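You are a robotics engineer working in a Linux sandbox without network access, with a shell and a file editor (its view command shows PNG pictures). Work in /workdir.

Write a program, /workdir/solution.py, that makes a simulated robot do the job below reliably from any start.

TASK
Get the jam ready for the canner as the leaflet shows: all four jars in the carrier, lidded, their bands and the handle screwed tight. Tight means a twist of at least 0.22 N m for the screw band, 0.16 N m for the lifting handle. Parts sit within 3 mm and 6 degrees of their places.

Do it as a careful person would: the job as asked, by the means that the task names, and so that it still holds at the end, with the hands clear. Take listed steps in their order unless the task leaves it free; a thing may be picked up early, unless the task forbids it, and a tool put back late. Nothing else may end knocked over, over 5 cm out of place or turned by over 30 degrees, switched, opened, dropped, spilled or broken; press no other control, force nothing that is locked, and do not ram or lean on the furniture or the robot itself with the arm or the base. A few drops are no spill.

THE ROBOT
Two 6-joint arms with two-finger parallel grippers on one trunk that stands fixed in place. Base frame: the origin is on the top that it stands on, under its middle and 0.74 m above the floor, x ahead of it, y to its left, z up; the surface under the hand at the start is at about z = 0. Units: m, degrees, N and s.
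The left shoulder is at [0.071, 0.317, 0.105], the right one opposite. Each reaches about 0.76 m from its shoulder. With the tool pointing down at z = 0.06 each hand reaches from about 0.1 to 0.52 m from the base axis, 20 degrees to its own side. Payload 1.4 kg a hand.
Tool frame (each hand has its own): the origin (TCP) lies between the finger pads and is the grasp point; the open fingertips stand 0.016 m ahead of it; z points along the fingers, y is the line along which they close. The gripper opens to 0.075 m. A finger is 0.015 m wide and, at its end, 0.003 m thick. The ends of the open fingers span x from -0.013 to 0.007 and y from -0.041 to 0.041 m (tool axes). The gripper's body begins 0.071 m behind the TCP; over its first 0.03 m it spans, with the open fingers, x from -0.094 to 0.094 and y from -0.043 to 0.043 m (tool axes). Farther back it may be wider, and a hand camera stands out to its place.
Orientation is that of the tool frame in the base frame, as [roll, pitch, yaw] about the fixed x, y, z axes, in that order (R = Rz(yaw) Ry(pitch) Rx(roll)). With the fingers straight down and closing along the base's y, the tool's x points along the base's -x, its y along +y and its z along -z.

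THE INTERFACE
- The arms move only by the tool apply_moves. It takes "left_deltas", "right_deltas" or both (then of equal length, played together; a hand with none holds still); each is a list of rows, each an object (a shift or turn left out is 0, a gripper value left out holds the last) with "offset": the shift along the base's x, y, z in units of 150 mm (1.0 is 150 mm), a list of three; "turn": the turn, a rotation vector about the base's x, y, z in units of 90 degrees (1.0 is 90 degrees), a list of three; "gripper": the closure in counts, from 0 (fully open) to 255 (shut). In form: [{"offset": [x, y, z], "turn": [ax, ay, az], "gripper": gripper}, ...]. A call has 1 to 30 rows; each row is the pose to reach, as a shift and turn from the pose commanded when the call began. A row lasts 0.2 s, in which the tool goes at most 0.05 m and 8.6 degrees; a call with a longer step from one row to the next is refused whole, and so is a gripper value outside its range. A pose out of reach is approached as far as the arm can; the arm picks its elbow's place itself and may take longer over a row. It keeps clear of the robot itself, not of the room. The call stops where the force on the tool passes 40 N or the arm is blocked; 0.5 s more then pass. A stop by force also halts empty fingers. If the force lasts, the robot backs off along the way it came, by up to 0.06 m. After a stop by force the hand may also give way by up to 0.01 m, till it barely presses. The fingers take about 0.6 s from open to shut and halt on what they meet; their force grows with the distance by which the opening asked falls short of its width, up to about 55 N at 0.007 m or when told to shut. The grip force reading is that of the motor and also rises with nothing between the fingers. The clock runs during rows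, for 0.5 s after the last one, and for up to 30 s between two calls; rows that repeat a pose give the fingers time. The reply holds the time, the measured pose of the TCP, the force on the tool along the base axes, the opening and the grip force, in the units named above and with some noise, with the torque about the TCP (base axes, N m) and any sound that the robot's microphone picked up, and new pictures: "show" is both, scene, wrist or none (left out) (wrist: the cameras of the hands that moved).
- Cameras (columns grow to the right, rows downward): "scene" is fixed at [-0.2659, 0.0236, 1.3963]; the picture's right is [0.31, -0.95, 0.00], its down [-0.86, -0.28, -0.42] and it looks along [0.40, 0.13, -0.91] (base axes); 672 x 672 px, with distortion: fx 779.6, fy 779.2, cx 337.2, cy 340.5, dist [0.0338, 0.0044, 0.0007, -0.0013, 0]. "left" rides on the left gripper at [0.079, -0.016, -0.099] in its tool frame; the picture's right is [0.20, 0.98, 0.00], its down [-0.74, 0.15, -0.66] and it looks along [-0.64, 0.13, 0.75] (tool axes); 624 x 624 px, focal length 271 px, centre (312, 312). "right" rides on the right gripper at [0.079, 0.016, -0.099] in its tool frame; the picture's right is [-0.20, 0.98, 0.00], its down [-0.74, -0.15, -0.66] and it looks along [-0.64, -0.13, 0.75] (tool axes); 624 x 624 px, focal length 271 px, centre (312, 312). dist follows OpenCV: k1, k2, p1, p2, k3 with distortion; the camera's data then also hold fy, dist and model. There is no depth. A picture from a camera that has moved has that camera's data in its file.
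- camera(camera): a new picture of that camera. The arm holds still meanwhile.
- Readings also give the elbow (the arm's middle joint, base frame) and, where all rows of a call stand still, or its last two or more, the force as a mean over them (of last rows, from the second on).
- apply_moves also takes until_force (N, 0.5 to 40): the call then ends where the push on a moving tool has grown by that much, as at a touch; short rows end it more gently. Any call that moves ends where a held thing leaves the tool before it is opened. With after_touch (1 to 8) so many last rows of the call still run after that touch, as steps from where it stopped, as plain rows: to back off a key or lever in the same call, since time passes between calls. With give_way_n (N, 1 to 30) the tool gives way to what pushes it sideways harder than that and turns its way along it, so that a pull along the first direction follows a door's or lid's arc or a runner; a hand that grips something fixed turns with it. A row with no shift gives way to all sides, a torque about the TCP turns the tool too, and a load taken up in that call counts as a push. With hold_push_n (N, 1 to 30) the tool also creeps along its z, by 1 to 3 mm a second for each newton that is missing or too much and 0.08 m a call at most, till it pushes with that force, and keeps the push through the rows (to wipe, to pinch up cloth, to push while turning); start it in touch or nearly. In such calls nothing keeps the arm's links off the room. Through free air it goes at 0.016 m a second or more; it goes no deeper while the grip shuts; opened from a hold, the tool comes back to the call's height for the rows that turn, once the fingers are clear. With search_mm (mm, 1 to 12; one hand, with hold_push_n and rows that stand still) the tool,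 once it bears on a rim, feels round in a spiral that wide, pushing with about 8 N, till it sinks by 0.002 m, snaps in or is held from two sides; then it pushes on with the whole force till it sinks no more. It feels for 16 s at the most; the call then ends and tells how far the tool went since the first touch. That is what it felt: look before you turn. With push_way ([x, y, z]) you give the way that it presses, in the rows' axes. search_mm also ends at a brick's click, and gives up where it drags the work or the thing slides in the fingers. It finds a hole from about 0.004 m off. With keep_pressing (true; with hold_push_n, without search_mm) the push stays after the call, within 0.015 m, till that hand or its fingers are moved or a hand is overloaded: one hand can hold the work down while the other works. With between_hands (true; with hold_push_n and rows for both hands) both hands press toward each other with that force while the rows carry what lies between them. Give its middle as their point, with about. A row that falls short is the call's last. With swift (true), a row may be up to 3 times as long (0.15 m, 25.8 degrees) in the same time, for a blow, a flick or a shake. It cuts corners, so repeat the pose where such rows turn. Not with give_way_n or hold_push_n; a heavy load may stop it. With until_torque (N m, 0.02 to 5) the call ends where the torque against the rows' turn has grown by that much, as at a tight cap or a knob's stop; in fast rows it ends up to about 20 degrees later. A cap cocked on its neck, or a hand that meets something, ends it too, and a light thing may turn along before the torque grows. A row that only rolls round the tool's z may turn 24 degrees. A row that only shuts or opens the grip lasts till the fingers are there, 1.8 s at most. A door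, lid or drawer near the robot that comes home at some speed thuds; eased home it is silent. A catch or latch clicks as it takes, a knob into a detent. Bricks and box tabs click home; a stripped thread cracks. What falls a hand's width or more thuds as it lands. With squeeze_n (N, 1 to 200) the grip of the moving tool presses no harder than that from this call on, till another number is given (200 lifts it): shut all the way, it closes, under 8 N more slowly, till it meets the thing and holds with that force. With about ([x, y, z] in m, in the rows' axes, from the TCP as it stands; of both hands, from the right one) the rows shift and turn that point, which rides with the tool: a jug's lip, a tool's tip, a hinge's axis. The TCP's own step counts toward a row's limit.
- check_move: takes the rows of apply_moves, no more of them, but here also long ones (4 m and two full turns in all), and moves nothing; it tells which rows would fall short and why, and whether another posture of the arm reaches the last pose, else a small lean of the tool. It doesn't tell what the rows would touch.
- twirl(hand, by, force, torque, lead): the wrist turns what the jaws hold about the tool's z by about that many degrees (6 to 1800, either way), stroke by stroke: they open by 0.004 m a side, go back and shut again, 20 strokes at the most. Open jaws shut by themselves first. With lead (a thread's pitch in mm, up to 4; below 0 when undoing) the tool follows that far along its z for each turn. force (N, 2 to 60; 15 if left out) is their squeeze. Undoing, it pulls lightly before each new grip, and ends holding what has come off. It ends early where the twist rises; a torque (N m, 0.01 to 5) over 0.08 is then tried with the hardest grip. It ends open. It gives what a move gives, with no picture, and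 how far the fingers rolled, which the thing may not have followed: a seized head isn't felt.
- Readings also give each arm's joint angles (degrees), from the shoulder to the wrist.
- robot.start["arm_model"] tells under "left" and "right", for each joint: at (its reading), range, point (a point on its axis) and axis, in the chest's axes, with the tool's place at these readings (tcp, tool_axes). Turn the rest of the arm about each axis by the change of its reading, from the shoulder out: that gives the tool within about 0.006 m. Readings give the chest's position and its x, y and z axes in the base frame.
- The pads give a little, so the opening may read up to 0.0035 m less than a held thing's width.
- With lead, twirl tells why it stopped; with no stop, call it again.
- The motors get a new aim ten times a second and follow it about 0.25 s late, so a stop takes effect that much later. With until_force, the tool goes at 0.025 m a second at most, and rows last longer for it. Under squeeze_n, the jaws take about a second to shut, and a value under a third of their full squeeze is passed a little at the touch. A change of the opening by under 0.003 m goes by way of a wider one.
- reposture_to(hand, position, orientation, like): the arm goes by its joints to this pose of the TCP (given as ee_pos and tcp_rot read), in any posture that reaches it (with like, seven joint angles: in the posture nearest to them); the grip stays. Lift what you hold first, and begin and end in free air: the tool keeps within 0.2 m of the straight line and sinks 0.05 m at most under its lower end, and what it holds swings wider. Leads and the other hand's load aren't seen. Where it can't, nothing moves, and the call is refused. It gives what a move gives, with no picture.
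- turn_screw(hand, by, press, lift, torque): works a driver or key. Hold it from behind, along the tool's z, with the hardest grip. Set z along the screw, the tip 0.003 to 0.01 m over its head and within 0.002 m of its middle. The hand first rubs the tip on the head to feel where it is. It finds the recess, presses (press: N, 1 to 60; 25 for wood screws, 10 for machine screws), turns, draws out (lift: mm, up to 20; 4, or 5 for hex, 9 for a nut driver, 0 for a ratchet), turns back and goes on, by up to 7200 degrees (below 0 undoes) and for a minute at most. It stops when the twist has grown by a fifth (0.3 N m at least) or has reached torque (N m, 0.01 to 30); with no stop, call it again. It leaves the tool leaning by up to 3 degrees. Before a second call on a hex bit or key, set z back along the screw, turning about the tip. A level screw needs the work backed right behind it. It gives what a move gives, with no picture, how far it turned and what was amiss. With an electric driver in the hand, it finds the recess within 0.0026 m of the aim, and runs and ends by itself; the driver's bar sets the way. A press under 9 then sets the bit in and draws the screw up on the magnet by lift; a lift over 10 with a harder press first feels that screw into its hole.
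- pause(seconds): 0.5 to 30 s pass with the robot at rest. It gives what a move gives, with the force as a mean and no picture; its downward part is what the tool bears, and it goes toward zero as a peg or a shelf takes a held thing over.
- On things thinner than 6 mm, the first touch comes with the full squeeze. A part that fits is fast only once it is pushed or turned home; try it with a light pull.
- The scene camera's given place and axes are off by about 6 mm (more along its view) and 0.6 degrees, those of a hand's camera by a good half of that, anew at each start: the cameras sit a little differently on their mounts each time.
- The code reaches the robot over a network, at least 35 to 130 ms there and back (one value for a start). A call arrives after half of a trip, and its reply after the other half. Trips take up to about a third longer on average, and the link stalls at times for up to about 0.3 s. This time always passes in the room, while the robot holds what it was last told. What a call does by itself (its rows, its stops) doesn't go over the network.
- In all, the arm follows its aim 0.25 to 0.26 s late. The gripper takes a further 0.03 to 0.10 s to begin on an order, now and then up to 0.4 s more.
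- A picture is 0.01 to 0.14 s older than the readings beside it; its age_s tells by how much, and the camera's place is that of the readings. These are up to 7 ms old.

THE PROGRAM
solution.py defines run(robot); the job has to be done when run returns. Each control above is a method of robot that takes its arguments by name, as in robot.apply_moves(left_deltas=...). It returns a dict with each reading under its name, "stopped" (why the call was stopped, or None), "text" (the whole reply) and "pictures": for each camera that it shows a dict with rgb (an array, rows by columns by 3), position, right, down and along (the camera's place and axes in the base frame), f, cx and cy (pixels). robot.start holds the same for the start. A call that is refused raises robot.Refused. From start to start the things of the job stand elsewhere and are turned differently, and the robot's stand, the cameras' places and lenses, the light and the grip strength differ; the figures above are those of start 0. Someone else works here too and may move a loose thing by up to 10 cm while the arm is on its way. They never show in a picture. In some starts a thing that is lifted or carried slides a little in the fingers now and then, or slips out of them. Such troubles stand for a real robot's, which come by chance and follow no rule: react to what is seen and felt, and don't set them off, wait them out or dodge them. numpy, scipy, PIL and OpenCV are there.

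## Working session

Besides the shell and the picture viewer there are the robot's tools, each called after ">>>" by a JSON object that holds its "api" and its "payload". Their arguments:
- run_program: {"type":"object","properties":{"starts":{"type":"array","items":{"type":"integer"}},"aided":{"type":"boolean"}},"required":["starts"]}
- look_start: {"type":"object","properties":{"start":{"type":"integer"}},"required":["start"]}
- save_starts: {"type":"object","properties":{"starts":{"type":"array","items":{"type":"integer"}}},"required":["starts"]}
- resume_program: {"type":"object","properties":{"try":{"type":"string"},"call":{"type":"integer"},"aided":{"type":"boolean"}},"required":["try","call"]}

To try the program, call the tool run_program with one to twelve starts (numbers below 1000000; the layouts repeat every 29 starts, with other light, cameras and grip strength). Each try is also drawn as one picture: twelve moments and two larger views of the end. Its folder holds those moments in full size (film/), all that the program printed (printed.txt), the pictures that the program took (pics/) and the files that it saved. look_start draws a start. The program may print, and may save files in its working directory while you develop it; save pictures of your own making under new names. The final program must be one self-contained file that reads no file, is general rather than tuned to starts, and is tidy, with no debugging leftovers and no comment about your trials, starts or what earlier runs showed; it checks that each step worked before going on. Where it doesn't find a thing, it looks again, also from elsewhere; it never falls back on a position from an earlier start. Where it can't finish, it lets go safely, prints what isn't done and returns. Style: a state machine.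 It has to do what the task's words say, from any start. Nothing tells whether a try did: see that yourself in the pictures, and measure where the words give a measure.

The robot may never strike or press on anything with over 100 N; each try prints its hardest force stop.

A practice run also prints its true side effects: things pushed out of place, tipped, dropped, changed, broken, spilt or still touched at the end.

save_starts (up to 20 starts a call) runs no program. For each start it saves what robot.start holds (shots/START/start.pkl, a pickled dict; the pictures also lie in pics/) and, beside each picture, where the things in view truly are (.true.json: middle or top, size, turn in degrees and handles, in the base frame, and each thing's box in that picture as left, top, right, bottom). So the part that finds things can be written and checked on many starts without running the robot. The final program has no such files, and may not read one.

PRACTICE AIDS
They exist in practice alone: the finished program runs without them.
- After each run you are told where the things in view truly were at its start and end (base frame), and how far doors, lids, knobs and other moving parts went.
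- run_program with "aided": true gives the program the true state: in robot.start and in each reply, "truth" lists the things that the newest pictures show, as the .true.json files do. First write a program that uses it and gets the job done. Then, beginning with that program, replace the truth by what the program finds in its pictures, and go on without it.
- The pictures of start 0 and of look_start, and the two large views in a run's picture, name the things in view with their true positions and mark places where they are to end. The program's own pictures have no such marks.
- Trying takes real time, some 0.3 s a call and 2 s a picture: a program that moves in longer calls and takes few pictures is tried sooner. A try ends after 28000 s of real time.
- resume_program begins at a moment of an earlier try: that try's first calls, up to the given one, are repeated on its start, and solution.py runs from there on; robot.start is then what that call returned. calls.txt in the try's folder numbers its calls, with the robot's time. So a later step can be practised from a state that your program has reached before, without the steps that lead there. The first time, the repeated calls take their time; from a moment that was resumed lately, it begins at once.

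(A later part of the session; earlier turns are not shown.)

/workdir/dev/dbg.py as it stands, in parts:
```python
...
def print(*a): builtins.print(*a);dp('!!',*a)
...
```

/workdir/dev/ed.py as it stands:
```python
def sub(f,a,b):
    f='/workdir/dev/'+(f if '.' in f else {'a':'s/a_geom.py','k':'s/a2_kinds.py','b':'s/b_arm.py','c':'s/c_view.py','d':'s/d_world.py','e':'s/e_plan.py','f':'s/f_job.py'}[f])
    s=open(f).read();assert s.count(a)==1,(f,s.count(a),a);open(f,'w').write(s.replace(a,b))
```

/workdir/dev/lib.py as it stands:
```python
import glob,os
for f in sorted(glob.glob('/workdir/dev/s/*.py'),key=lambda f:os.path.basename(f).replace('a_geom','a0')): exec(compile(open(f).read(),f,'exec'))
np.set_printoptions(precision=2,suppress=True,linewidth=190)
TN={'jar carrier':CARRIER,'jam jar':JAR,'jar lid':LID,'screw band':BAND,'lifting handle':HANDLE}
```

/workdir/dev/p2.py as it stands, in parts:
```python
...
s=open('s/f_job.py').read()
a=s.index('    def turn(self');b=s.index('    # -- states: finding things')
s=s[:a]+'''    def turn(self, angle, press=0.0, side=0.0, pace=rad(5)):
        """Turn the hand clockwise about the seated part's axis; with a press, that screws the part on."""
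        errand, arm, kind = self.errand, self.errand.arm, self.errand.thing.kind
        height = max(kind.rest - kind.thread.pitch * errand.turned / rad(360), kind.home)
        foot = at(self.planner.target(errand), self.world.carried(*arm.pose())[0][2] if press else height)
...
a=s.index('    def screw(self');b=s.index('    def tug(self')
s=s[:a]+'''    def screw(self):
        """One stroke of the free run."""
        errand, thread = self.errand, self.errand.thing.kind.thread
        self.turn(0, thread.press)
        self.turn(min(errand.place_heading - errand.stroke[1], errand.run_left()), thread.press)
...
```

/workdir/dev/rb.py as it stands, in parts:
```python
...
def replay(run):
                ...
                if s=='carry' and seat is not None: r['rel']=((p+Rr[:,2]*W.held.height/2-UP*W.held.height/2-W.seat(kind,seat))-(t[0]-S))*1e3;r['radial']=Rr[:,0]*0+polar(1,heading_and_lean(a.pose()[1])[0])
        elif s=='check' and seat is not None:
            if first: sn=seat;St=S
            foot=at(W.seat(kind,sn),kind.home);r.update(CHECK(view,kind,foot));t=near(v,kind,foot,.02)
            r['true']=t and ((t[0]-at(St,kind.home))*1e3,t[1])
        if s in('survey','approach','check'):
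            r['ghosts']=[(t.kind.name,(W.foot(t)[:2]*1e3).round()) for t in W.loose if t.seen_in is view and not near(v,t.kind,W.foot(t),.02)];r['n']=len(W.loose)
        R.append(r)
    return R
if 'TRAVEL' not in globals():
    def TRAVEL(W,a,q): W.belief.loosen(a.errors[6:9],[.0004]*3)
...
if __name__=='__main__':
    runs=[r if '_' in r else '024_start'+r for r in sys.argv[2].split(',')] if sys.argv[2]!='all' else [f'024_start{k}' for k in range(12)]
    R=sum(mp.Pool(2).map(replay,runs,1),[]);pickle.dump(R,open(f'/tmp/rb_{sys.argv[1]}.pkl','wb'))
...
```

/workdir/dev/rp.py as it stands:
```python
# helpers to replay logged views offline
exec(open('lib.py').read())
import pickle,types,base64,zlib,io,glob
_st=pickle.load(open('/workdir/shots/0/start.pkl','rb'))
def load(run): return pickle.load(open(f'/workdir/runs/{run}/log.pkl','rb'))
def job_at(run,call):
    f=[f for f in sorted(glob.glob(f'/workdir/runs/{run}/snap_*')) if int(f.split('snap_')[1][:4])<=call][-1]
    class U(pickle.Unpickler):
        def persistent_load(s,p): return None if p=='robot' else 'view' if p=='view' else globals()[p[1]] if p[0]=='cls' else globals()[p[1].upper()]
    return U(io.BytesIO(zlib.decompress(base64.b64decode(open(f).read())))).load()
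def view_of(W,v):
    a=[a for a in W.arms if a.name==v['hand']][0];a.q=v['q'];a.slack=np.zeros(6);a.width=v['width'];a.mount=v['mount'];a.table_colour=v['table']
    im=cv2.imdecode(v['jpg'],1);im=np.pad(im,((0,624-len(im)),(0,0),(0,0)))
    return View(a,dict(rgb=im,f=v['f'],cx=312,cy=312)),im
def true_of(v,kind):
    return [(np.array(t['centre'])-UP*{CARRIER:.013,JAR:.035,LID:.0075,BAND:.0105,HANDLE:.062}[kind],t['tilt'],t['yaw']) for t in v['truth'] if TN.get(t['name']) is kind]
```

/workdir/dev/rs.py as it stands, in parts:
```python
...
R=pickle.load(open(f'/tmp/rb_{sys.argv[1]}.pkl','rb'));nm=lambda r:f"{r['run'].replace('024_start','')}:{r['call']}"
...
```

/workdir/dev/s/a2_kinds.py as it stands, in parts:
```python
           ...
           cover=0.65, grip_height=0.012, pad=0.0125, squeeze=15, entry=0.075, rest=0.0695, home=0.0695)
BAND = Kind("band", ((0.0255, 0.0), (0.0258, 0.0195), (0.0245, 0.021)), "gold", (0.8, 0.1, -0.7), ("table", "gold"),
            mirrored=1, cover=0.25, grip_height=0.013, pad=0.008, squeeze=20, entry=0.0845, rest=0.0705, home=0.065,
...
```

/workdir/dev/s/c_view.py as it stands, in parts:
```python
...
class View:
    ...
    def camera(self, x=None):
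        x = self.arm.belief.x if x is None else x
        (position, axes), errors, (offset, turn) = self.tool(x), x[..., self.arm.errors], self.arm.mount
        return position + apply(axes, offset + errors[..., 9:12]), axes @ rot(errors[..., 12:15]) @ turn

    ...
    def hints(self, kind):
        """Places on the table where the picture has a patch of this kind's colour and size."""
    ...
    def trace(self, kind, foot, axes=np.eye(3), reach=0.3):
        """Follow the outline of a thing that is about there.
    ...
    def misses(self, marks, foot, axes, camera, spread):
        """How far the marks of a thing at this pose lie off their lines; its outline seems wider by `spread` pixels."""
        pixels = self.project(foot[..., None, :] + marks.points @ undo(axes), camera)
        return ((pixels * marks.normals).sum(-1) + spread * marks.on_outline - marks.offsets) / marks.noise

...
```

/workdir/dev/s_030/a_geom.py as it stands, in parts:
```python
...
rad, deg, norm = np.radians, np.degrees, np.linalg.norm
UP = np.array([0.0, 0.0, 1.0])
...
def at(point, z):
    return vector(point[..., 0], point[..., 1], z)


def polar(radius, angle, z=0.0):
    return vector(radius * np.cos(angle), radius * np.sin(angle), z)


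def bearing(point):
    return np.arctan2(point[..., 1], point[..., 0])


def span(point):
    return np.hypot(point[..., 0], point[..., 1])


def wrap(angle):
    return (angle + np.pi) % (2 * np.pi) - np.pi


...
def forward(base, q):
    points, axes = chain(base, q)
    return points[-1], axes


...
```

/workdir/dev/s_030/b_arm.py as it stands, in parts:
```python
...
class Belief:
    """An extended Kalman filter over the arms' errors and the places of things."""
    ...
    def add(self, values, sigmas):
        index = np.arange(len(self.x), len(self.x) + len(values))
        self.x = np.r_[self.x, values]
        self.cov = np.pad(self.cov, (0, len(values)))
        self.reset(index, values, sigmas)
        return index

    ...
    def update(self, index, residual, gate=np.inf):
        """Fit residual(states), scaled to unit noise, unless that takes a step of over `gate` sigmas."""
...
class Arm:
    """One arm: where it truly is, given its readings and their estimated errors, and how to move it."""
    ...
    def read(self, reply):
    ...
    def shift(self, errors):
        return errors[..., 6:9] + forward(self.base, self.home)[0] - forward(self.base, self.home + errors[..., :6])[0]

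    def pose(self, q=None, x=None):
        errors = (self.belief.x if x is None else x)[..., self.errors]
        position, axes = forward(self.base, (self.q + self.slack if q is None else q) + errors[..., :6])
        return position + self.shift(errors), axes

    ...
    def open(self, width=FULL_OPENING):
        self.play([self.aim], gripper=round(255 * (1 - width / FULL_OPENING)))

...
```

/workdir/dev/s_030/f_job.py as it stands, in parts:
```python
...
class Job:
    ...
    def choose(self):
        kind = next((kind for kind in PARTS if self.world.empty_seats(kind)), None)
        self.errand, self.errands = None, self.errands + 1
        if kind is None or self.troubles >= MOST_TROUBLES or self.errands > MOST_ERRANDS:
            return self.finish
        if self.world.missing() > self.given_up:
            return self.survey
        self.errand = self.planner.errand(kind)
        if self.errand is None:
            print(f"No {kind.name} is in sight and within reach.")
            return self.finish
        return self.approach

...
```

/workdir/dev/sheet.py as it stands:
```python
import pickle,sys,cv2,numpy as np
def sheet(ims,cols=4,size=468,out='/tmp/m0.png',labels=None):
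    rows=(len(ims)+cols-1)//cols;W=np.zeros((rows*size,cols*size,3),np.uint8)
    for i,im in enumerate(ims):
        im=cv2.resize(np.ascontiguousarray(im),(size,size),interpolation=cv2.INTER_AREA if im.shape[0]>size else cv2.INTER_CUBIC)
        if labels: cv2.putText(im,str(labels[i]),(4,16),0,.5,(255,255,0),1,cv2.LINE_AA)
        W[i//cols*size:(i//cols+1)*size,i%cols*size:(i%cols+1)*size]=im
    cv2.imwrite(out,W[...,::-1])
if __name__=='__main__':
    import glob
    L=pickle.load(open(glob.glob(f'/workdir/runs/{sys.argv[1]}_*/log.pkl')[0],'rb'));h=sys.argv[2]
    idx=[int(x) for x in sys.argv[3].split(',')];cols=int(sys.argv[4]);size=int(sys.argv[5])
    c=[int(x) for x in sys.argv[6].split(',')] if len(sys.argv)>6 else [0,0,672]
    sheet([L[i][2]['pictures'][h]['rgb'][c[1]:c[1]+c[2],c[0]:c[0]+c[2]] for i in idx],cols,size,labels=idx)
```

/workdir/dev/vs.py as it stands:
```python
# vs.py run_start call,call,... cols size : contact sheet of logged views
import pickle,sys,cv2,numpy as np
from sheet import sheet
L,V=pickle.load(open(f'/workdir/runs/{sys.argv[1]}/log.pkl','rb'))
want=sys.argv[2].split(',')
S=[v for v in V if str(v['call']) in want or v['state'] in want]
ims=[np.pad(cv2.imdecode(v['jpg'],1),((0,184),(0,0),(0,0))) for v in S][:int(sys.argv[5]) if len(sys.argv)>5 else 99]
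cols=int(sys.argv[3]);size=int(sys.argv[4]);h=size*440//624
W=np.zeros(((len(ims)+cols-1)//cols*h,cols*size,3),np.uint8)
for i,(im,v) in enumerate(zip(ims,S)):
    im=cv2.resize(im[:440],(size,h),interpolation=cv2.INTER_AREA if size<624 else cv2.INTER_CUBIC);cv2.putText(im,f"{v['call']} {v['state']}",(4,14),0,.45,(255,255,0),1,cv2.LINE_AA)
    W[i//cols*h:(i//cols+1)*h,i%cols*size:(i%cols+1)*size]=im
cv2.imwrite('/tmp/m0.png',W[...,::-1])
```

View /tmp/m0.png

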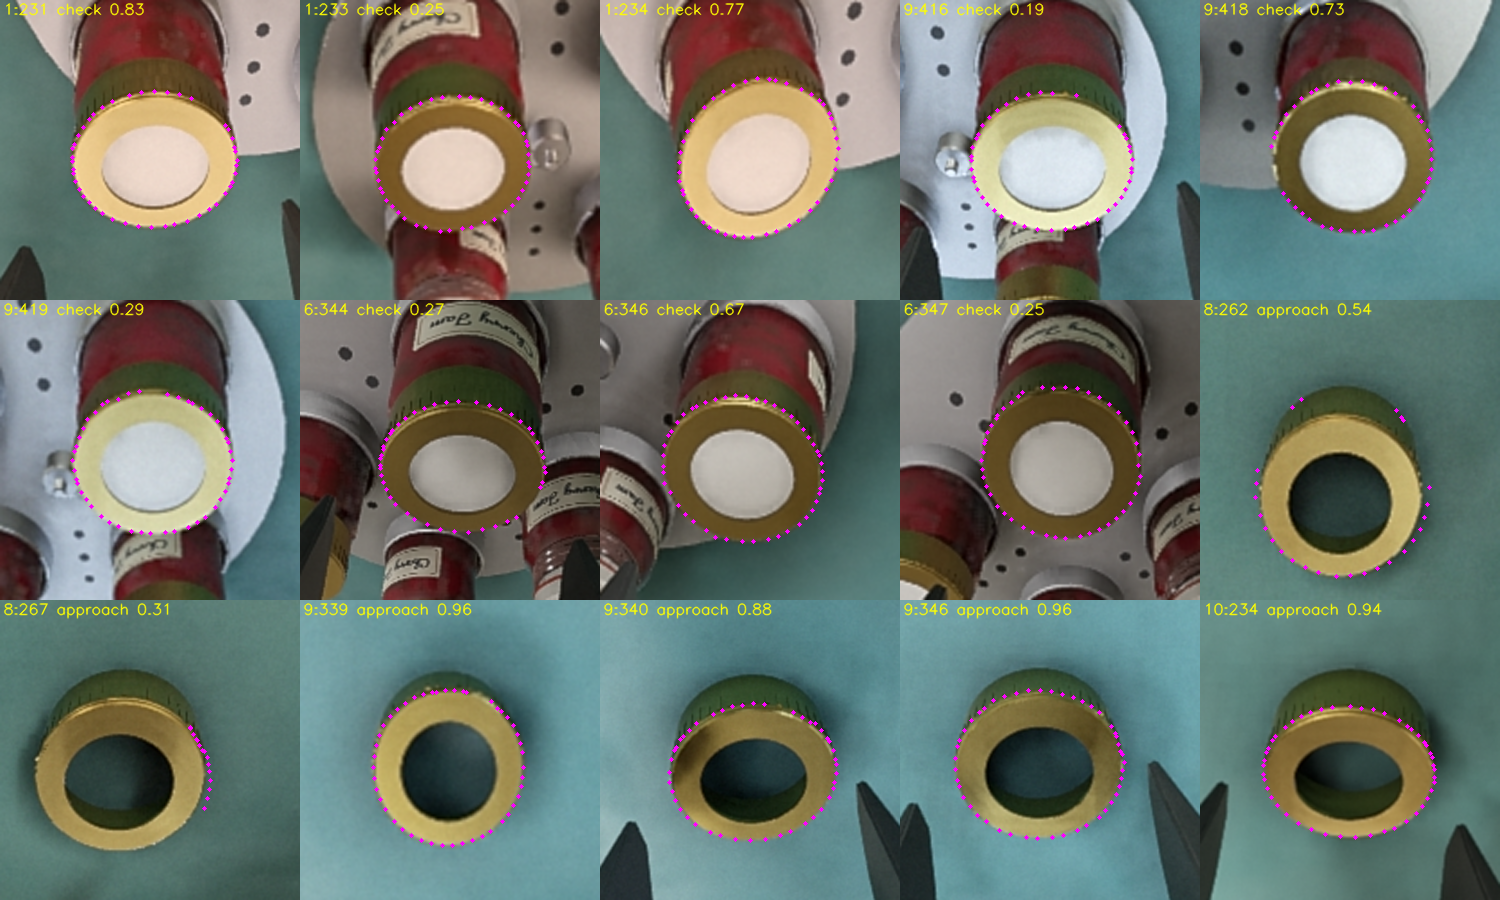

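```bash
cd /workdir/dev; cat > t22.py <<'E'
# collect traces of a kind in the approach views and fit its rings
exec(open('rp.py').read())
import sys,pickle
from scipy.optimize import least_squares
kind=globals()[sys.argv[1]];D=[]
for k in range(12):
    run=f'024_start{k}';L,V=load(run);W=job_at(run,200).world
    for i,v in enumerate(V):
        if v['state']!='approach' or v['job'][0]!=kind.name: continue
        W.belief.x[:52]=v['x'][:52]
        view,im=view_of(W,v);a=view.arm;T=true_of(v,kind)
        if not T: continue
        foot=at(min((t[0] for t in T),key=lambda f:span(f-a.pose()[0])),0)
        if span(foot-a.pose()[0])>.07: continue
        H=[h for h in view.hints(kind) if span(h-foot)<.03];c=[(t,f) for f in [foot]+H if (t:=view.trace(kind,f))]
        if not c: continue
        (m,sh),f=max(c,key=lambda c:c[0][1])
        if sh<.75: continue
        B=Belief();ix=B.add(f,[.05]*3);cam=view.camera();B.update(ix,lambda x:view.misses(m,x,np.eye(3),cam,0))
        D.append((k,a.name,V[i-1]['state']=='approach',B.x.copy(),cam,view.focal,view.centre,m,view.misses(m,B.x,np.eye(3),cam,0)*m.noise))
pickle.dump([(d[:7],d[7].normals,d[7].offsets) for d in D],open('/tmp/t22.pkl','wb'))
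for low in(0,1):
    res=[[] for _ in range(16)]
    for d in D:
        if d[2]==low:
            toward=-(d[4][1].T@UP)[:2];ang=wrap(bearing(d[7].normals)-bearing(toward))
            for a_,r in zip(ang,d[8]): res[int(round(a_/(np.pi/8)))%16].append(r)
    print(low,np.array([np.mean(r) for r in res]));print(' ',np.array([np.std(r) for r in res]))
def resid(p):
    out=[];rings=np.vstack([polar(r,np.arange(96)*np.pi/48,h) for r,h in p.reshape(-1,2)*1e-3])
    for d in D:
        (o,ax),m=d[4],d[7]
        def f(foot):
            l=(foot+rings-o)@ax;return ((l[:,:2]/l[:,2:]*d[5]+d[6])@m.normals.T).max(0)-m.offsets
        r0=f(d[3]);J=np.array([(f(d[3]+e*1e-5)-r0)/1e-5 for e in np.eye(3)]).T
        A=np.vstack([J,[0,0,1/.002]]);b=np.r_[r0,d[3][2]/.002];out.append(b-A@np.linalg.lstsq(A,b,rcond=None)[0])
    return np.concatenate(out)
p0=np.array(kind.rings[kind.mirrored:]).ravel()*1e3;s=least_squares(lambda p:np.r_[resid(p),(p[-1]-p0[-1])*100],p0,diff_step=1e-3);print(p0,resid(p0).std(),'->',s.x,resid(s.x).std())
E
python t22.py BAND; python t22.py LID; python t22.py JAR
```

```text
0 [-0.16 -0.1   0.03  0.03  0.21  0.22 -0.01 -0.17 -0.23 -0.21 -0.09  0.22  0.32  0.08 -0.02 -0.23]
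  [0.49 0.48 0.43 0.35 0.33 0.24 0.2  0.19 0.22 0.24 0.22 0.18 0.27 0.33 0.37 0.38]
1 [-0.78 -0.72 -0.24  0.55  0.81  0.49 -0.25 -0.51 -0.62 -0.74 -0.51  0.36  0.84  0.63  0.08 -0.47]
  [0.42 0.32 0.38 0.53 0.32 0.32 0.34 0.29 0.34 0.31 0.3  0.42 0.42 0.39 0.4  0.39]
[25.8 19.5 24.5 21. ] 0.6082326015314831 -> [26.03 18.44 25.53 21.  ] 0.3848816976461607
0 [-0.07 -0.11  0.04  0.28 -0.18 -0.01  0.05  0.03 -0.03  0.02 -0.01 -0.08 -0.14  0.28  0.03 -0.04]
  [0.35 0.27 0.33 0.55 0.38 0.24 0.15 0.2  0.25 0.2  0.18 0.17 0.36 0.45 0.31 0.29]
1 [ 0.02 -0.23 -0.25  0.01  0.14  0.38  0.18 -0.18 -0.42 -0.23  0.09  0.14  0.04  0.12 -0.02  0.01]
  [0.27 0.23 0.19 0.31 0.38 0.28 0.24 0.25 0.23 0.21 0.24 0.27 0.27 0.28 0.18 0.24]
[22.   7.8 22.  14.2] 0.36900618995841095 -> [22.03  7.2  22.15 14.2 ] 0.3466838099938674
0 [-0.05 -0.2  -0.27 -0.1   0.16  0.26  0.14 -0.02 -0.09 -0.08 -0.1  -0.14  0.03  0.37  0.19  0.1 ]
  [0.27 0.34 0.44 0.5  0.37 0.29 0.25 0.21 0.17 0.14 0.19 0.28 0.32 0.52 0.44 0.28]
1 [ 0.13 -0.17 -0.47 -0.35  0.12  0.49  0.23 -0.04 -0.24 -0.14 -0.04 -0.05 -0.04  0.26  0.18  0.14]
  [0.22 0.27 0.38 0.59 0.4  0.28 0.26 0.2  0.22 0.19 0.18 0.27 0.35 0.46 0.41 0.22]
[25.8  2.  26.7 50.  22.5 70. ] 0.39248372643969764 -> [26.01  1.02 26.81 50.22 22.47 70.  ] 0.37881161062524527
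```

```bash
cd /workdir/dev; python - <<'E'
from ed import sub
sub('k','''((0.0255, 0.0), (0.0258, 0.0195), (0.0245, 0.021))''','''((0.0255, 0.0), (0.0258, 0.0185), (0.0254, 0.021))''')
sub('rb.py','''    return R
if 'TRAVEL\'''','''    R[-1]['errors']=[(W.belief.x[a.errors],np.sqrt(np.diag(W.belief.cov)[a.errors])) for a in W.arms];R[-1]['nis']=NIS[:];NIS.clear()
    return R
NIS=[];_up=Belief.update
def _upd(s,index,residual,gate=np.inf):
    x0,c0=s.x[index].copy(),s.cov[np.ix_(index,index)].copy();ok=_up(s,index,residual,gate)
    if gate<99 and len(index)>20:
        d=s.x[index]-x0;NIS.append(d@np.linalg.pinv(c0,rcond=1e-14,hermitian=True)@d if ok else 25)
    return ok
Belief.update=_upd
if 'TRAVEL\'''')
s=open('rs.py').read()+'''
N=np.concatenate([r['nis'] for r in R if 'nis' in r]);print('fits',len(N),'mean step^2 %.2f'%N.mean(),'gated',(N==25).sum())
if len(sys.argv)>2 or len(R[-1]['errors'][0][0])>15:
    for r in R:
        for x,sd in r.get('errors',[]): print(r['run'][4:],np.degrees(x[:6]),x[6:12]*1e3,np.degrees(x[15:]),np.degrees(sd[15:]))
'''
open('rs.py','w').write(s)
E
cat > p_sag.py <<'E'
_ai=Arm.__init__
def ai(s,robot,name,belief):
    _ai(s,robot,name,belief);s.errors=np.r_[s.errors,belief.add(np.zeros(4),rad([3,3,2,2]))]
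Arm.__init__=ai
def levers(q):
    e=.264*np.sin(q[...,1]);f=.252*np.sin(q[...,1]+q[...,2]-.24);p=q[...,1]+q[...,2]+q[...,3]-np.pi
    return np.stack([1.5*e+f,f,-np.sin(p),-np.sin(q[...,4])],-1)
def pose(s,q=None,x=None):
    e=(s.belief.x if x is None else x)[...,s.errors];q=s.q+s.slack if q is None else q
    d=(levers(q)-levers(s.home))*e[...,15:19];z=d[...,:1]*0
    p,a=forward(s.base,q+e[...,:6]+np.concatenate([z,d,z],-1));return p+s.shift(e),a
Arm.pose=pose
E
(time python rb.py band all; time python rb.py sag all p_sag.py) 2>&1 | cut -c1-900
```

```text
jar 49 mean [ 0.1  0.3 -0.3] sd [0.9 0.6 1.1] rms xy 1.17 worst [('0:106', 4.5), ('1:98', 1.8), ('1:63', 1.7), ('8:114', 1.7), ('1:78', 1.6)]
    not found [] tilt off [('1:98', 5.5, 1), ('11:96', 5.0, 1)]
lid 48 mean [-0.4  0.   0.2] sd [1.3 0.7 1.5] rms xy 1.51 worst [('6:184', 3.3), ('4:180', 3.1), ('1:154', 3.1), ('1:172', 2.7), ('3:181', 2.6)]
    not found [] tilt off []
band 40 mean [ 0.6 -0.  -0. ] sd [1.4 0.9 2.4] rms xy 1.77 worst [('0:275', 3.7), ('3:322', 3.6), ('2:208', 3.1), ('2:401', 3.0), ('7:337', 3.0)]
    not found ['7:263', '7:401', '7:403', '7:413', '7:414', '7:424', '7:425', '7:426', '7:436', '7:438'] tilt off [('7:413', 5.6, 2), ('7:414', 5.9, 2), ('7:424', 6.0, 1), ('7:425', 7.2, 2), ('7:426', 7.4, 2), ('7:436', 4.4, 12), ('7:438', 4.5, 89)]
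handle 8 mean [ 0.4  0.2 -0.3] sd [1.1 0.4 1.3] rms xy 1.31 worst [('3:435', 2.5), ('1:449', 1.8), ('0:482', 1.1), ('10:421', 1.0), ('2:465', 1.0)]
    not found [] tilt off [('2:446', 1.4, 4), ('2:455', 1.1, 4), ('2:465', 0.7, 4), ('2:471', 1.0, 4), ('2:481', 1.7, 5), ('2:483', 1.2, 4)]
unseen [('8:262', 'band'), ('8:267', 'band'), ('9:340', 'band')]
ghosts [('2:506', [('handle', array([182.,  12.]))]), ('2:531', [('handle', array([181.,  13.]))]), ('2:541', [('band', array([489., 152.]))]), ('2:556', [('handle', array([182.,  12.]))]), ('2:573', [('band', array([491., 171.]))]), ('3:157', [('band', array([ 267., -139.]))]), ('6:347', [('band', array([438., 139.]))]), ('6:364', [('handle', array([177.,  34.]))]), ('6:380', [('band', array([433., 115.]))]), ('7:475', [('band', array([175., -12.]))]), ('9:419', [('band', array([ 350., -113.]))]), ('9:436', [('band', array([ 348., -113.]))]), ('9:473', [('band', array([ 349., -114.]))]), ('9:493', [('band', array([ 350., -114.]))]), ('10:415', [('band', array([381.,  63.]))]), ('11:40', [('band', array([ 428., -196.]))])]
check alarms [('1:550', 'handle', True, True, 0), ('3:189', 'lid', True, True, 10), ('3:534', 'handle', True, True, 0), ('3:535', 'handle', True, True, 0), ('3:536', 'handle', True, True, 0), ('6:196', 'lid', True, False, 12), ('6:344', 'band', False, False, 0), ('6:346', 'band', False, False, 0), ('6:347', 'band', False, False, 0), ('9:418', 'band', False, False, 0), ('9:434', 'band', False, False, 0), ('9:435', 'band', False, False, 0), ('9:454', 'band', False, False, 0), ('9:471', 'band', False, False, 0), ('9:472', 'band', False, False, 0), ('9:492', 'band', False, False, 0)]
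fits 2596 mean step^2 5.17 gated 143

real	2m38.183s
user	4m48.585s
sys	0m2.769s
jar 49 mean [ 0.2  0.3 -0.3] sd [0.9 0.6 1.1] rms xy 1.14 worst [('0:106', 4.5), ('1:98', 1.9), ('1:63', 1.7), ('1:78', 1.7), ('11:44', 1.6)]
    not found [] tilt off [('0:105', 3.9, 1), ('1:98', 5.7, 1), ('11:96', 6.3, 1)]
lid 48 mean [-0.2 -0.1  0.2] sd [1.4 1.3 1.1] rms xy 1.91 worst [('1:154', 6.2), ('5:157', 5.5), ('8:207', 4.9), ('6:184', 3.0), ('3:181', 2.6)]
    not found ['3:181'] tilt off [('1:152', 6.9, 1), ('1:154', 6.5, 1)]
band 40 mean [ 0.5 -0.1  0.1] sd [1.4 1.1 2.3] rms xy 1.83 worst [('8:223', 5.5), ('7:337', 3.7), ('2:208', 3.2), ('2:401', 3.0), ('3:244', 2.3)]
    not found ['0:275', '7:263', '7:401', '7:403', '7:413', '7:414', '7:424', '7:425', '7:426', '7:436', '7:438'] tilt off [('7:413', 5.8, 2), ('7:414', 6.1, 2), ('7:424', 6.2, 1), ('7:425', 7.4, 2), ('7:426', 7.6, 2), ('7:436', 4.6, 12), ('7:438', 4.4, 89)]
handle 8 mean [ 0.6  0.2 -0. ] sd [1.2 0.3 1.1] rms xy 1.40 worst [('3:435', 2.6), ('1:449', 1.8), ('0:482', 1.4), ('10:421', 1.3), ('2:471', 0.8)]
    not found [] tilt off [('2:446', 1.5, 4), ('2:455', 1.2, 4), ('2:465', 0.7, 4), ('2:471', 1.1, 4), ('2:481', 1.6, 5), ('2:483', 1.0, 4)]
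unseen [('1:145', 'lid'), ('8:267', 'band'), ('9:340', 'band')]
ghosts [('1:233', [('lid', array([233., 223.]))]), ('2:506', [('handle', array([183.,  11.]))]), ('2:531', [('handle', array([181.,  11.]))]), ('2:556', [('handle', array([183.,  11.]))]), ('2:573', [('band', array([490., 172.]))]), ('3:157', [('band', array([ 268., -141.]))]), ('6:347', [('band', array([437., 138.]))]), ('6:380', [('band', array([433., 116.]))]), ('7:475', [('band', array([175., -12.]))]), ('9:419', [('band', array([ 350., -114.]))]), ('9:436', [('band', array([ 349., -114.]))]), ('9:473', [('band', array([ 349., -114.]))]), ('9:493', [('band', array([ 350., -113.]))]), ('10:415', [('band', array([380.,  64.]))]), ('11:40', [('band', array([ 427., -196.]))])]
check alarms [('3:189', 'lid', True, True, 10), ('3:535', 'handle', True, True, 0), ('5:165', 'lid', True, True, 0), ('6:196', 'lid', True, False, 12), ('6:346', 'band', False, False, 0), ('6:347', 'band', False, False, 0), ('8:213', 'lid', True, True, 0), ('8:260', 'band', True, True, 0), ('9:205', 'lid', True, True, 0), ('9:418', 'band', False, False, 0), ('9:434', 'band', False, False, 0), ('9:435', 'band', False, False, 0), ('9:454', 'band', False, False, 0), ('9:471', 'band', False, False, 0), ('9:472', 'band', False, False, 0), ('9:492', 'band', False, False, 0)]
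fits 2547 mean step^2 4.59 gated 98
start0 [-0.4 -0.  -0.1  1.2  0.6  0.8] [ 0.4  0.6  2.2  1.5 -0.1 -0.8] [0.6 0.2 0.6 1.1] [0.2 1.6 0.1 0.2]
start0 [ 0.6  0.2  0.2 -1.  -1.8  1.8] [ 1.3 -0.3  0.1  1.  -2.   1.7] [0.7 3.9 0.5 0.1] [0.3 2.  0.2 0.3]
start1 [-0.6  0.4  0.4  2.2  0.5  0.9] [-0.2 -0.  -2.4 -0.1 -1.6 -0.9] [0.7 1.4 0.4 0.6] [0.2 1.8 0.2 0.5]
start1 [ 0.4  0.7  0.5  3.2 -0.3  2. ] [ 1.4 -0.6 -1.2 -2.5  1.6  5.2] [2.  4.6 1.1 0.5] [0.3 1.7 0.2 0.3]
start2 [ 0.1  0.4 -0.5  3.3  1.2 -6. ] [-2.6  0.6 -0.   3.2 -4.4 -3.8] [0.8 3.1 0.5 0.2] [0.1 1.5 0.1 0.2]
start2 [ 0.2  0.9 -0.3 -2.2  0.7 -2.4] [ 2.8 -1.3 -0.5  8.9  3.3 -2. ] [ 0.1  3.2 -0.  -0.4] [0.2 1.8 0.2 0.3]
start3 [-0.5 -0.   1.   2.5  1.7 -0.2] [-1.6 -0.4 -0.8 -1.1  1.3  3.1] [ 1.6 -2.6  0.  -0.2] [0.2 1.5 0.2 0.2]
start3 [ 0.3  0.3  0.6  2.3  1.7 -1. ] [ 3.7 -1.3  1.1  2.4  3.3  3.5] [1.4 3.2 0.7 0.4] [0.4 2.3 0.2 0.4]
start4 [-0.7  0.3 -0.1  0.3  0.8  3.5] [ 2.1 -1.5 -1.6  0.3  0.4  1.8] [ 1.3 -3.2  0.1  0.2] [0.2 2.  0.2 0.3]
start4 [ 0.1  0.5 -0.6 -0.1 -0.9 -0.9] [ 1.  -0.2  0.7  3.7  1.1 -2.4] [1.  4.5 0.9 1.1] [0.3 2.3 0.2 0.3]
start5 [-1.4  0.   0.4 -1.1  4.   1.8] [ 1.  -1.7  0.3 -1.8 -0.4  1.5] [ 0.8 -1.5  0.3  0.5] [0.2 2.  0.2 0.3]
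start5 [ 0.4  0.7 -0.   2.2 -2.  -1.6] [-0.5  0.5 -1.6  5.5 -2.4 -8.2] [-0.8  0.9 -0.4  2. ] [0.3 2.2 0.3 0.4]
start6 [ 0.1  0.3  0.1 -0.3 -2.2  0.3] [ 3.9 -0.1  4.7  3.7  1.2  1.1] [0.9 1.4 1.1 1.1] [0.1 1.4 0.1 0.2]
start6 [ 0.5  0.1  0.7  0.8 -2.8 -1.8] [-1.8 -0.5  2.2  3.9 -4.3  0.2] [0.8 2.7 0.3 0.6] [0.4 2.4 0.2 0.3]
start7 [-0.2  0.2  0.3 -0.4  0.6  0.4] [ 1.  -0.1  1.4  4.3 -0.1  4.6] [ 0.7 -4.2  0.1  0.2] [0.1 1.5 0.2 0.2]
start7 [-0.3  0.5  0.8 -0.8  2.2 -1.8] [ 0.4 -0.5  2.9  2.3  1.   3.2] [1.3 4.  0.4 0.7] [0.2 1.7 0.2 0.2]
start8 [-0.8  0.4 -0.3  5.   1.6 -0.4] [ 0.   0.3  2.8  2.  -0.3  3.6] [ 0.8 -3.5  0.   0. ] [0.2 1.5 0.2 0.3]
start8 [ 0.   1.  -0.5  4.3  0.1  0.4] [ 1.  -0.8 -0.4  0.6  1.   2.8] [ 0.6  3.3  0.1 -0.5] [0.5 2.2 0.3 0.4]
start9 [-0.2  0.5  0.4  3.4 -0.4 -4. ] [ 2.7 -1.8  0.5  0.7 -3.4  2.2] [0.8 7.5 1.1 1. ] [0.4 2.3 0.3 0.4]
start9 [ 0.4  0.2 -0.1  0.4 -1.2 -0.3] [-0.2  0.6 -2.9  0.4  1.2  3.4] [0.4 1.  0.2 0.2] [0.2 1.5 0.1 0.2]
start10 [-0.1  0.2 -0.  -3.2 -0.8 -1.9] [-0.5 -0.4  3.3  3.7  1.5  1.3] [ 1.  -4.6  0.5  0.6] [0.1 1.5 0.2 0.2]
start10 [ 0.5  0.5  1.1 -3.5  0.3 -0.4] [ 2.   0.5 -0.5  4.3  1.3  2.8] [1.9 2.7 0.9 0.6] [0.4 2.3 0.3 0.6]
start11 [-0.3  0.4 -0.1 -0.8  0.8  3.5] [-0.2  0.1  5.4  0.2  1.8  1.8] [ 0.9 -2.2  1.3  1.3] [0.1 1.5 0.2 0.3]
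start11 [ 0.2  0.5 -0.   1.3 -0.  -2.5] [ 2.7 -0.8  0.5  5.3  2.6 -2.1] [0.1 2.  0.6 0.6] [0.2 1.7 0.2 0.3]

real	2m44.024s
user	4m58.240s
sys	0m2.678s
```

```bash
cd /workdir/dev; python - <<'E'
import pickle,numpy as np
np.set_printoptions(precision=1,suppress=True,linewidth=200)
A={t:{(r['run'],r['call']):r for r in pickle.load(open(f'/tmp/rb_{t}.pkl','rb'))} for t in('base','band')}
for k,r in A['base'].items():
    if r['kind']=='band' and 'rel' in r:
        b=A['band'][k];print(k[0][9:],k[1],r['hand'][0],round(r['lean']),r['dots'],r['car'],r['rel'],r['grip'][:3]*1e3,'|',b['rel'],b['grip'][:3]*1e3,round(b['tilt'],1))
E
python vs.py 024_start7 263,337,401,403,413,425 3 600
```

```text
0 219 l 15 True True [ 1.1  0.3 -1.5] [ 2.3 -0.1  7.8] | [ 1.   0.4 -2.2] [ 2.4 -0.   8.5] 0.5
0 275 l 28 True True [ 0.2 -1.  -2.3] [-1.  -0.2  8. ] | [ 1.6 -3.3 -2.8] [-3.1 -0.2  9.6] 2.0
0 325 l 7 True True [ 0.2 -0.1 -0.1] [ 0.1 -0.1  6.6] | [ 0.1  0.1 -0.8] [ 0.4 -0.1  7.2] 0.3
0 413 l 21 True True [ 0.9  0.4 -1.1] [ 0.5 -0.   8.7] | [ 1.2 -0.  -2. ] [0.4 0.2 9.7] 0.9
1 193 r 15 True True [ 1.  -1.3  0.5] [-0.9  0.2 10. ] | [ 0.5 -1.6  0.2] [0.  0.2 9.9] 0.2
1 273 l 14 True True [ 0.8 -0.9 -0.7] [ 1.  -0.1  8.3] | [ 0.2 -0.4 -1.1] [ 1.7 -0.1  8.5] 0.8
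1 322 r 15 True True [-0.2 -1.   2.1] [0.1 0.1 9.4] | [-0.  -1.3  1.4] [ 0.6 -0.1  9.7] 0.7
1 401 l 14 True True [ 1.3 -0.6  0.7] [ 1.6 -0.1  9.1] | [0.8 0.1 0.4] [ 2.3 -0.2  9.1] 0.5
2 208 l 14 True True [ 0.3 -0.8  0.4] [-0.3 -0.2  8.5] | [ 2.6 -1.7 -0.7] [-2.4  0.1 10.4] 1.9
2 257 l 14 True True [ 0.1 -0.   1.1] [-1.5 -0.1  6. ] | [ 2.3 -0.5  0. ] [-3.3  0.2  7.6] 1.7
2 333 l 14 True True [ 0.5 -0.3  1.7] [ 0.2 -0.1  7.9] | [ 2.1 -0.2  1.2] [-1.2  0.2  8.8] 2.2
2 401 l 14 True True [ 0.7 -0.7 -0.2] [ 0.8 -0.1  6.6] | [ 3.  -0.5 -1.4] [-1.1  0.2  8.1] 1.8
3 197 l 14 True True [ 0.9 -0.5  0.6] [ 0.2 -0.1  6.4] | [ 0.5 -0.3  0.1] [ 0.7 -0.1  6.6] 0.2
3 244 l 21 True True [ 2.5  0.2 -1. ] [1.6 0.  7.5] | [ 2.1  0.6 -1.5] [2.1 0.1 7.6] 0.1
3 322 l 15 False False [ 3.6 -1.6 -2.5] [-0.5 -0.1 10.2] | [ 1.7 -3.2 -2.6] [ 0.3 -0.2 10.1] 0.3
3 388 l 14 False False [ 3.3 -1.2 -0.5] [ 0.4 -0.1  9.4] | [ 1.4 -2.6 -0.5] [ 1.2 -0.2  9.2] 1.0
5 199 r 15 True True [ 0.2 -0.7 -0.1] [-0.2  0.1  6.6] | [-0.2 -0.3 -1.1] [-0.6  0.   6.1] 0.1
5 254 r 22 True True [0.6 0.1 0.3] [ 0.3 -0.   9.1] | [ 0.4 -0.4 -0.2] [ 0.3 -0.2  8.3] 0.8
6 208 l 15 True True [0.1 0.2 0.7] [-0.8 -0.1  9.1] | [-0.2  0.4  0.3] [-0.  -0.1 10. ] 0.2
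6 255 l 14 True True [-0.4  0.4 -0.1] [-1.5 -0.1  7.5] | [-1.   0.9  0.1] [-0.4  0.   7.7] 0.3
6 307 l 14 True True [ 1.9  0.7 -0. ] [ 1.6 -0.   6.2] | [ 1.8  0.9 -0.5] [2.1 0.1 7.4] 0.3
6 427 l 15 True True [ 1.9  0.2 -0.1] [ 0.7 -0.2  7.1] | [ 1.1  0.5 -0.3] [ 1.7 -0.   7.6] 0.6
6 438 l 16 True True [ 1.5  0.7 -1.1] [ 0.4 -0.1  4.5] | [ 1.3  0.7 -1.4] [ 0.9 -0.   5.1] 0.1
7 210 l 15 True True [ 0.5 -0.1  0.4] [ 1.9 -0.2  6.8] | [ 0.9 -0.1 -0.5] [ 1.8 -0.1  7.9] 0.2
7 263 l 21 True True [ 1.2  0.6 -2. ] [ 0.  -0.1  6.6] | [ 1.7 -1.2 -1.9] [-1.7  0.3  7.7] 1.8
7 337 l 21 True True [ 1.6  0.  -1.8] [-0.5 -0.2  7.5] | [ 2.6 -1.5 -2.1] [-2.   0.2  8.9] 2.1
7 403 r 32 True True [0.1 0.8 1. ] [ 1.   0.2 14.4] | [-1.7 -1.8  8.7] [-0.9  0.   6.4] 1.0
7 414 r 27 True True [ 0.1  0.3 -0.4] [ 1.8  0.2 13.5] | [-0.4 -1.2  7.1] [-0.9  0.   6.4] 5.9
7 426 r 26 True True [-0.3  0.1 -0.5] [ 1.8  0.2 13.2] | [-0.8 -1.1  6.8] [-0.9  0.   6.4] 7.4
8 223 l 15 True True [-0.5  0.2  0.9] [ 0.1 -0.   7.5] | [-0.8  0.2  0.5] [ 0.4 -0.   8.3] 0.1
9 221 r 15 True True [-0.   0.1  0.9] [-1.   0.1 10.2] | [-0.7 -0.3  0.6] [-0.2  0.1  9.9] 0.9
9 295 r 8 True True [0.6 0.2 0.2] [0.1 0.  7.3] | [ 0.1  0.1 -0.2] [0.7 0.1 7.3] 0.5
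9 377 r 6 True True [ 1.2 -0.3  1.3] [0.5 0.1 9. ] | [-0.4 -0.3  1.4] [2.  0.2 8.2] 1.2
10 193 l 14 True True [ 0.5 -0.2 -0.3] [-0.1 -0.1  7.2] | [ 0.6 -0.4 -0.9] [ 0.  -0.2  7.7] 0.3
10 245 l 8 False False [-1.3  0.9 -2.1] [ 1.6 -0.2  5.9] | [-0.1 -0.4 -1.3] [ 1.9 -0.2  6.4] 0.2
10 292 l 22 True True [ 0.2  0.8 -1.9] [ 1.2 -0.1  5. ] | [ 1.   1.7 -2.6] [0.8 0.  6.1] 0.6
10 366 l 22 True True [ 0.6  0.1 -0.7] [ 1.4 -0.2  8.4] | [ 0.9  0.5 -1.4] [ 1.5 -0.   9. ] 0.9
11 194 r 15 True True [-0.5 -1.3  2. ] [-1.3  0.1  8.7] | [-0.8 -1.6  1.6] [-0.5  0.1  8.7] 0.4
11 256 l 16 True True [ 1.1  0.4 -0.2] [ 1.9 -0.   4.7] | [ 1.5  0.7 -1.3] [1.7 0.1 5.6] 0.2
11 326 r 21 True True [ 0.7 -0.1 -0.4] [1.7 0.1 7.7] | [ 0.1 -1.2 -0.2] [ 2.6 -0.7  6.9] 1.7
```

View /tmp/m0.png

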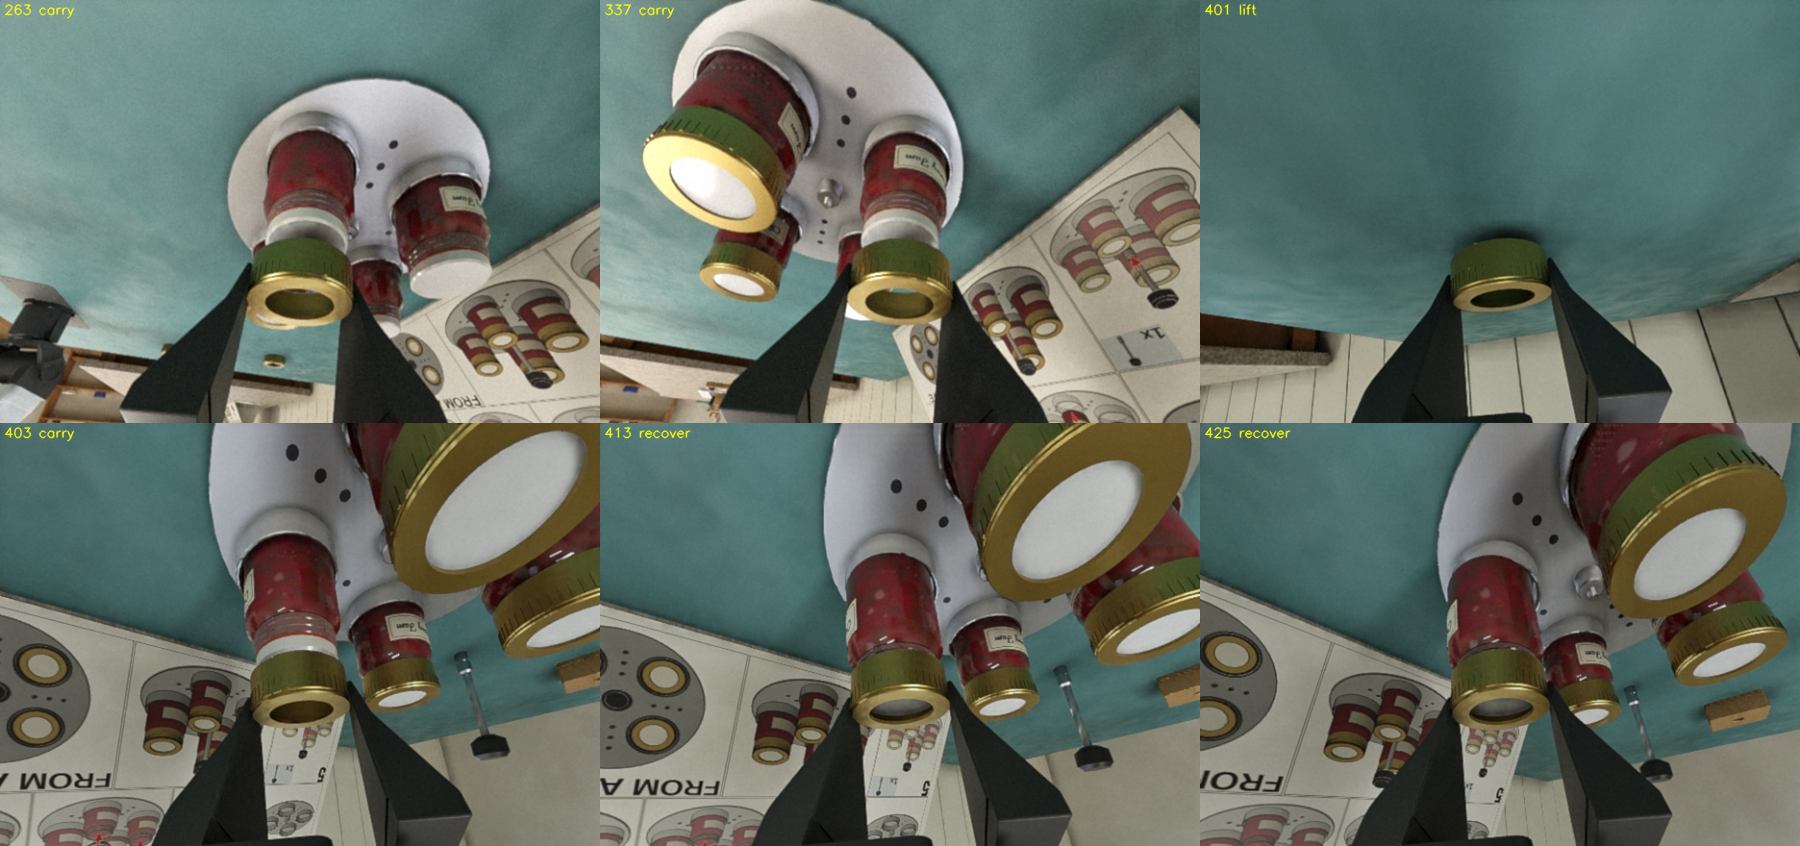

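```bash
cd /workdir/dev; cp s_030/a2_kinds.py s_030/c_view.py s/; sed -i 's/kind.rings\[kind.mirrored:\]/kind.rings/' t22.py; python t22.py BAND; python t22.py HANDLE
cat > p_sag.py <<'E'
_ai=Arm.__init__
def ai(s,robot,name,belief):
    _ai(s,robot,name,belief);s.errors=np.r_[s.errors,belief.add(rad([.9,1,.5,.5]),rad([.3,.4,.2,.2]))]
Arm.__init__=ai
def levers(q):
    e=.264*np.sin(q[...,1]);f=.252*np.sin(q[...,1]+q[...,2]-.24);p=q[...,1]+q[...,2]+q[...,3]-np.pi
    return np.stack([1.5*e+f,f,-np.sin(p),-np.sin(q[...,4])],-1)
def pose(s,q=None,x=None):
    e=(s.belief.x if x is None else x)[...,s.errors];q=s.q+s.slack if q is None else q
    d=(levers(q)-levers(s.home))*e[...,15:19];z=d[...,:1]*0
    p,a=forward(s.base,q+e[...,:6]+np.concatenate([z,d,z],-1));return p+s.shift(e),a
Arm.pose=pose
E
python - <<'E'
from ed import sub
sub('rs.py',"if len(sys.argv)>2 or len(R[-1]['errors'][0][0])>15:","""X=np.array([x for r in R for x,sd in r.get('errors',[])]);u=np.r_[[57.3]*6,[1e3]*6,[57.3]*(X.shape[1]-12)];print('errors mean',(X*u).mean(0),'\\n sd',(X*u).std(0))
G=np.array([r['grip'][:3]*1e3-[0,0,dict(jar=4,lid=12.5,band=8,handle=4)[r['kind']]] for r in R if r['state']=='lift' and 'grip' in r]);print('grip',G.mean(0),G.std(0))
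if len(sys.argv)>2:""")
E
python rb.py base all | tail -4; python rb.py sag all p_sag.py | cut -c1-700
```

```text
0 [-0.07 -0.05  0.05  0.31 -0.06  0.08  0.   -0.05 -0.08 -0.08 -0.02  0.13  0.09  0.07 -0.05 -0.05]
  [0.11 0.15 0.18 0.3  0.22 0.13 0.09 0.1  0.11 0.12 0.11 0.12 0.21 0.25 0.15 0.1 ]
1 [-0.06 -0.13 -0.08  0.17  0.07  0.13 -0.06  0.01  0.01 -0.18 -0.23  0.14  0.26 -0.03 -0.    0.01]
  [0.17 0.17 0.17 0.31 0.26 0.15 0.17 0.15 0.18 0.2  0.16 0.2  0.25 0.24 0.16 0.13]
[25.5  0.  25.8 19.5 24.5 21. ] 0.3142327817167785 -> [25.65  0.28 26.04 19.81 25.61 21.  ] 0.2626121229543878
0 [-0.25 -0.04  0.04  0.16  0.26 -0.02 -0.22 -0.03  0.03  0.04 -0.11 -0.11  0.18  0.32 -0.04 -0.14]
  [0.09 0.1  0.09 0.09 0.08 0.13 0.12 0.08 0.08 0.1  0.13 0.09 0.34 0.12 0.09 0.04]
1 [-0.35 -0.04  0.02  0.22  0.37  0.   -0.05 -0.21 -0.35 -0.02  0.21 -0.02  0.14  0.38 -0.05 -0.22]
  [0.15 0.11 0.08 0.11 0.11 0.15 0.3  0.16 0.09 0.17 0.22 0.11 0.35 0.21 0.08 0.09]
[ 16.  107.5  16.  120.5  13.  124. ] 0.256509020748359 -> [ 15.68 106.02  15.92 119.67  12.01 124.  ] 0.16368644901163398
fits 2577 mean step^2 5.11 gated 139
errors mean [-0.   0.6 -0.1  0.9  0.2 -0.4  0.8 -0.3 -0.9  2.6  0.1 -0.8 -0.  -0.1  0. ] 
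 sd [0.5 0.2 0.4 2.2 1.6 2.1 1.6 1.  1.9 2.5 2.1 3.3 0.3 0.2 0.3]
grip [ 0.1  0.  -0.2] [1.1 0.2 1.5]
jar 49 mean [ 0.1  0.3 -0.3] sd [0.9 0.6 1.1] rms xy 1.15 worst [('0:106', 4.5), ('1:98', 1.8), ('1:63', 1.7), ('1:78', 1.6), ('0:101', 1.6)]
    not found [] tilt off [('1:98', 5.6, 1), ('11:96', 6.4, 1)]
lid 48 mean [-0.4 -0.3  0.1] sd [1.9 2.7 1.4] rms xy 3.40 worst [('0:162', 19.6), ('5:157', 6.9), ('5:119', 4.4), ('0:142', 3.8), ('4:180', 3.1)]
    not found ['3:181', '5:118'] tilt off [('5:119', 0.4, 3)]
band 40 mean [0.5 0.  0. ] sd [0.8 0.6 1.1] rms xy 1.14 worst [('3:244', 2.3), ('6:307', 2.0), ('6:438', 1.7), ('5:199', 1.7), ('1:193', 1.7)]
    not found ['7:436', '7:438'] tilt off [('7:436', 0.2, 12), ('7:438', 1.1, 89)]
handle 8 mean [0.6 0.2 0.1] sd [1.3 0.4 1.2] rms xy 1.45 worst [('3:435', 2.8), ('1:449', 1.8), ('0:482', 1.5), ('10:421', 1.3), ('2:456', 0.9)]
    not found [] tilt off [('2:446', 1.5, 4), ('2:455', 1.1, 4), ('2:465', 0.8, 4), ('2:471', 1.1, 4), ('2:481', 1.8, 5), ('2:483', 1.2, 4)]
unseen [('8:262', 'band'), ('8:267', 'band'), ('9:340', 'band'), ('9:346', 'band')]
ghosts [('1:233', [('lid', array([233., 223.]))]), ('2:204', [('lid', array([ 398., -323.]))]), ('2:325', [('lid', array([ 392., -309.]))]), ('2:326', [('lid', array([ 394., -310.]))]), ('2:506', [('handle', array([184.,  10.]))]), ('2:531', [('handle', array([182.,  11.]))]), ('2:556', [('handle', array([184.,  10.]))]), ('6:364', [('handle', array([177.,  34.]))])]
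check alarms [('0:168', 'lid', False, False, 0), ('1:231', 'band', True, True, 0), ('1:233', 'band', True, True, 0), ('1:234', 'band', True, True, 0), ('1:254', 'band', True, True, 0), ('2:302', 'band', True, True, 0), ('2:437', 'band', True, True, 0), ('3:189', 'lid', True, False, 10), ('3:535', 'handle', True, True, 0), ('5:165', 'lid', True, True, 0), ('6:196', 'lid', True, False, 12), ('6:346', 'band', False, False, 0), ('6:347', 'band', False, False, 0), ('9:205', 'lid', True, True, 0), ('9:259', 'band', True, True, 0), ('9:261', 'band', True, True, 0), ('9:262', 'band', True, True, 0), ('9:416', 'band', True, True, 0), ('9:418', 'band', False, True, 0), ('9:419', 'band', True, True, 0)
fits 2604 mean step^2 5.17 gated 154
errors mean [ 0.   0.3  0.3  0.7  0.2 -0.4  1.  -0.4  0.6  2.   0.1  0.9 -0.  -0.1  0.   0.9  1.   0.5  0.5] 
 sd [0.6 0.2 0.4 2.2 1.5 2.1 2.  1.9 2.  2.5 2.1 3.3 0.3 0.2 0.3 0.3 0.2 0.2 0.1]
grip [-0.4  0.   1.4] [1.1 0.2 1.8]
```

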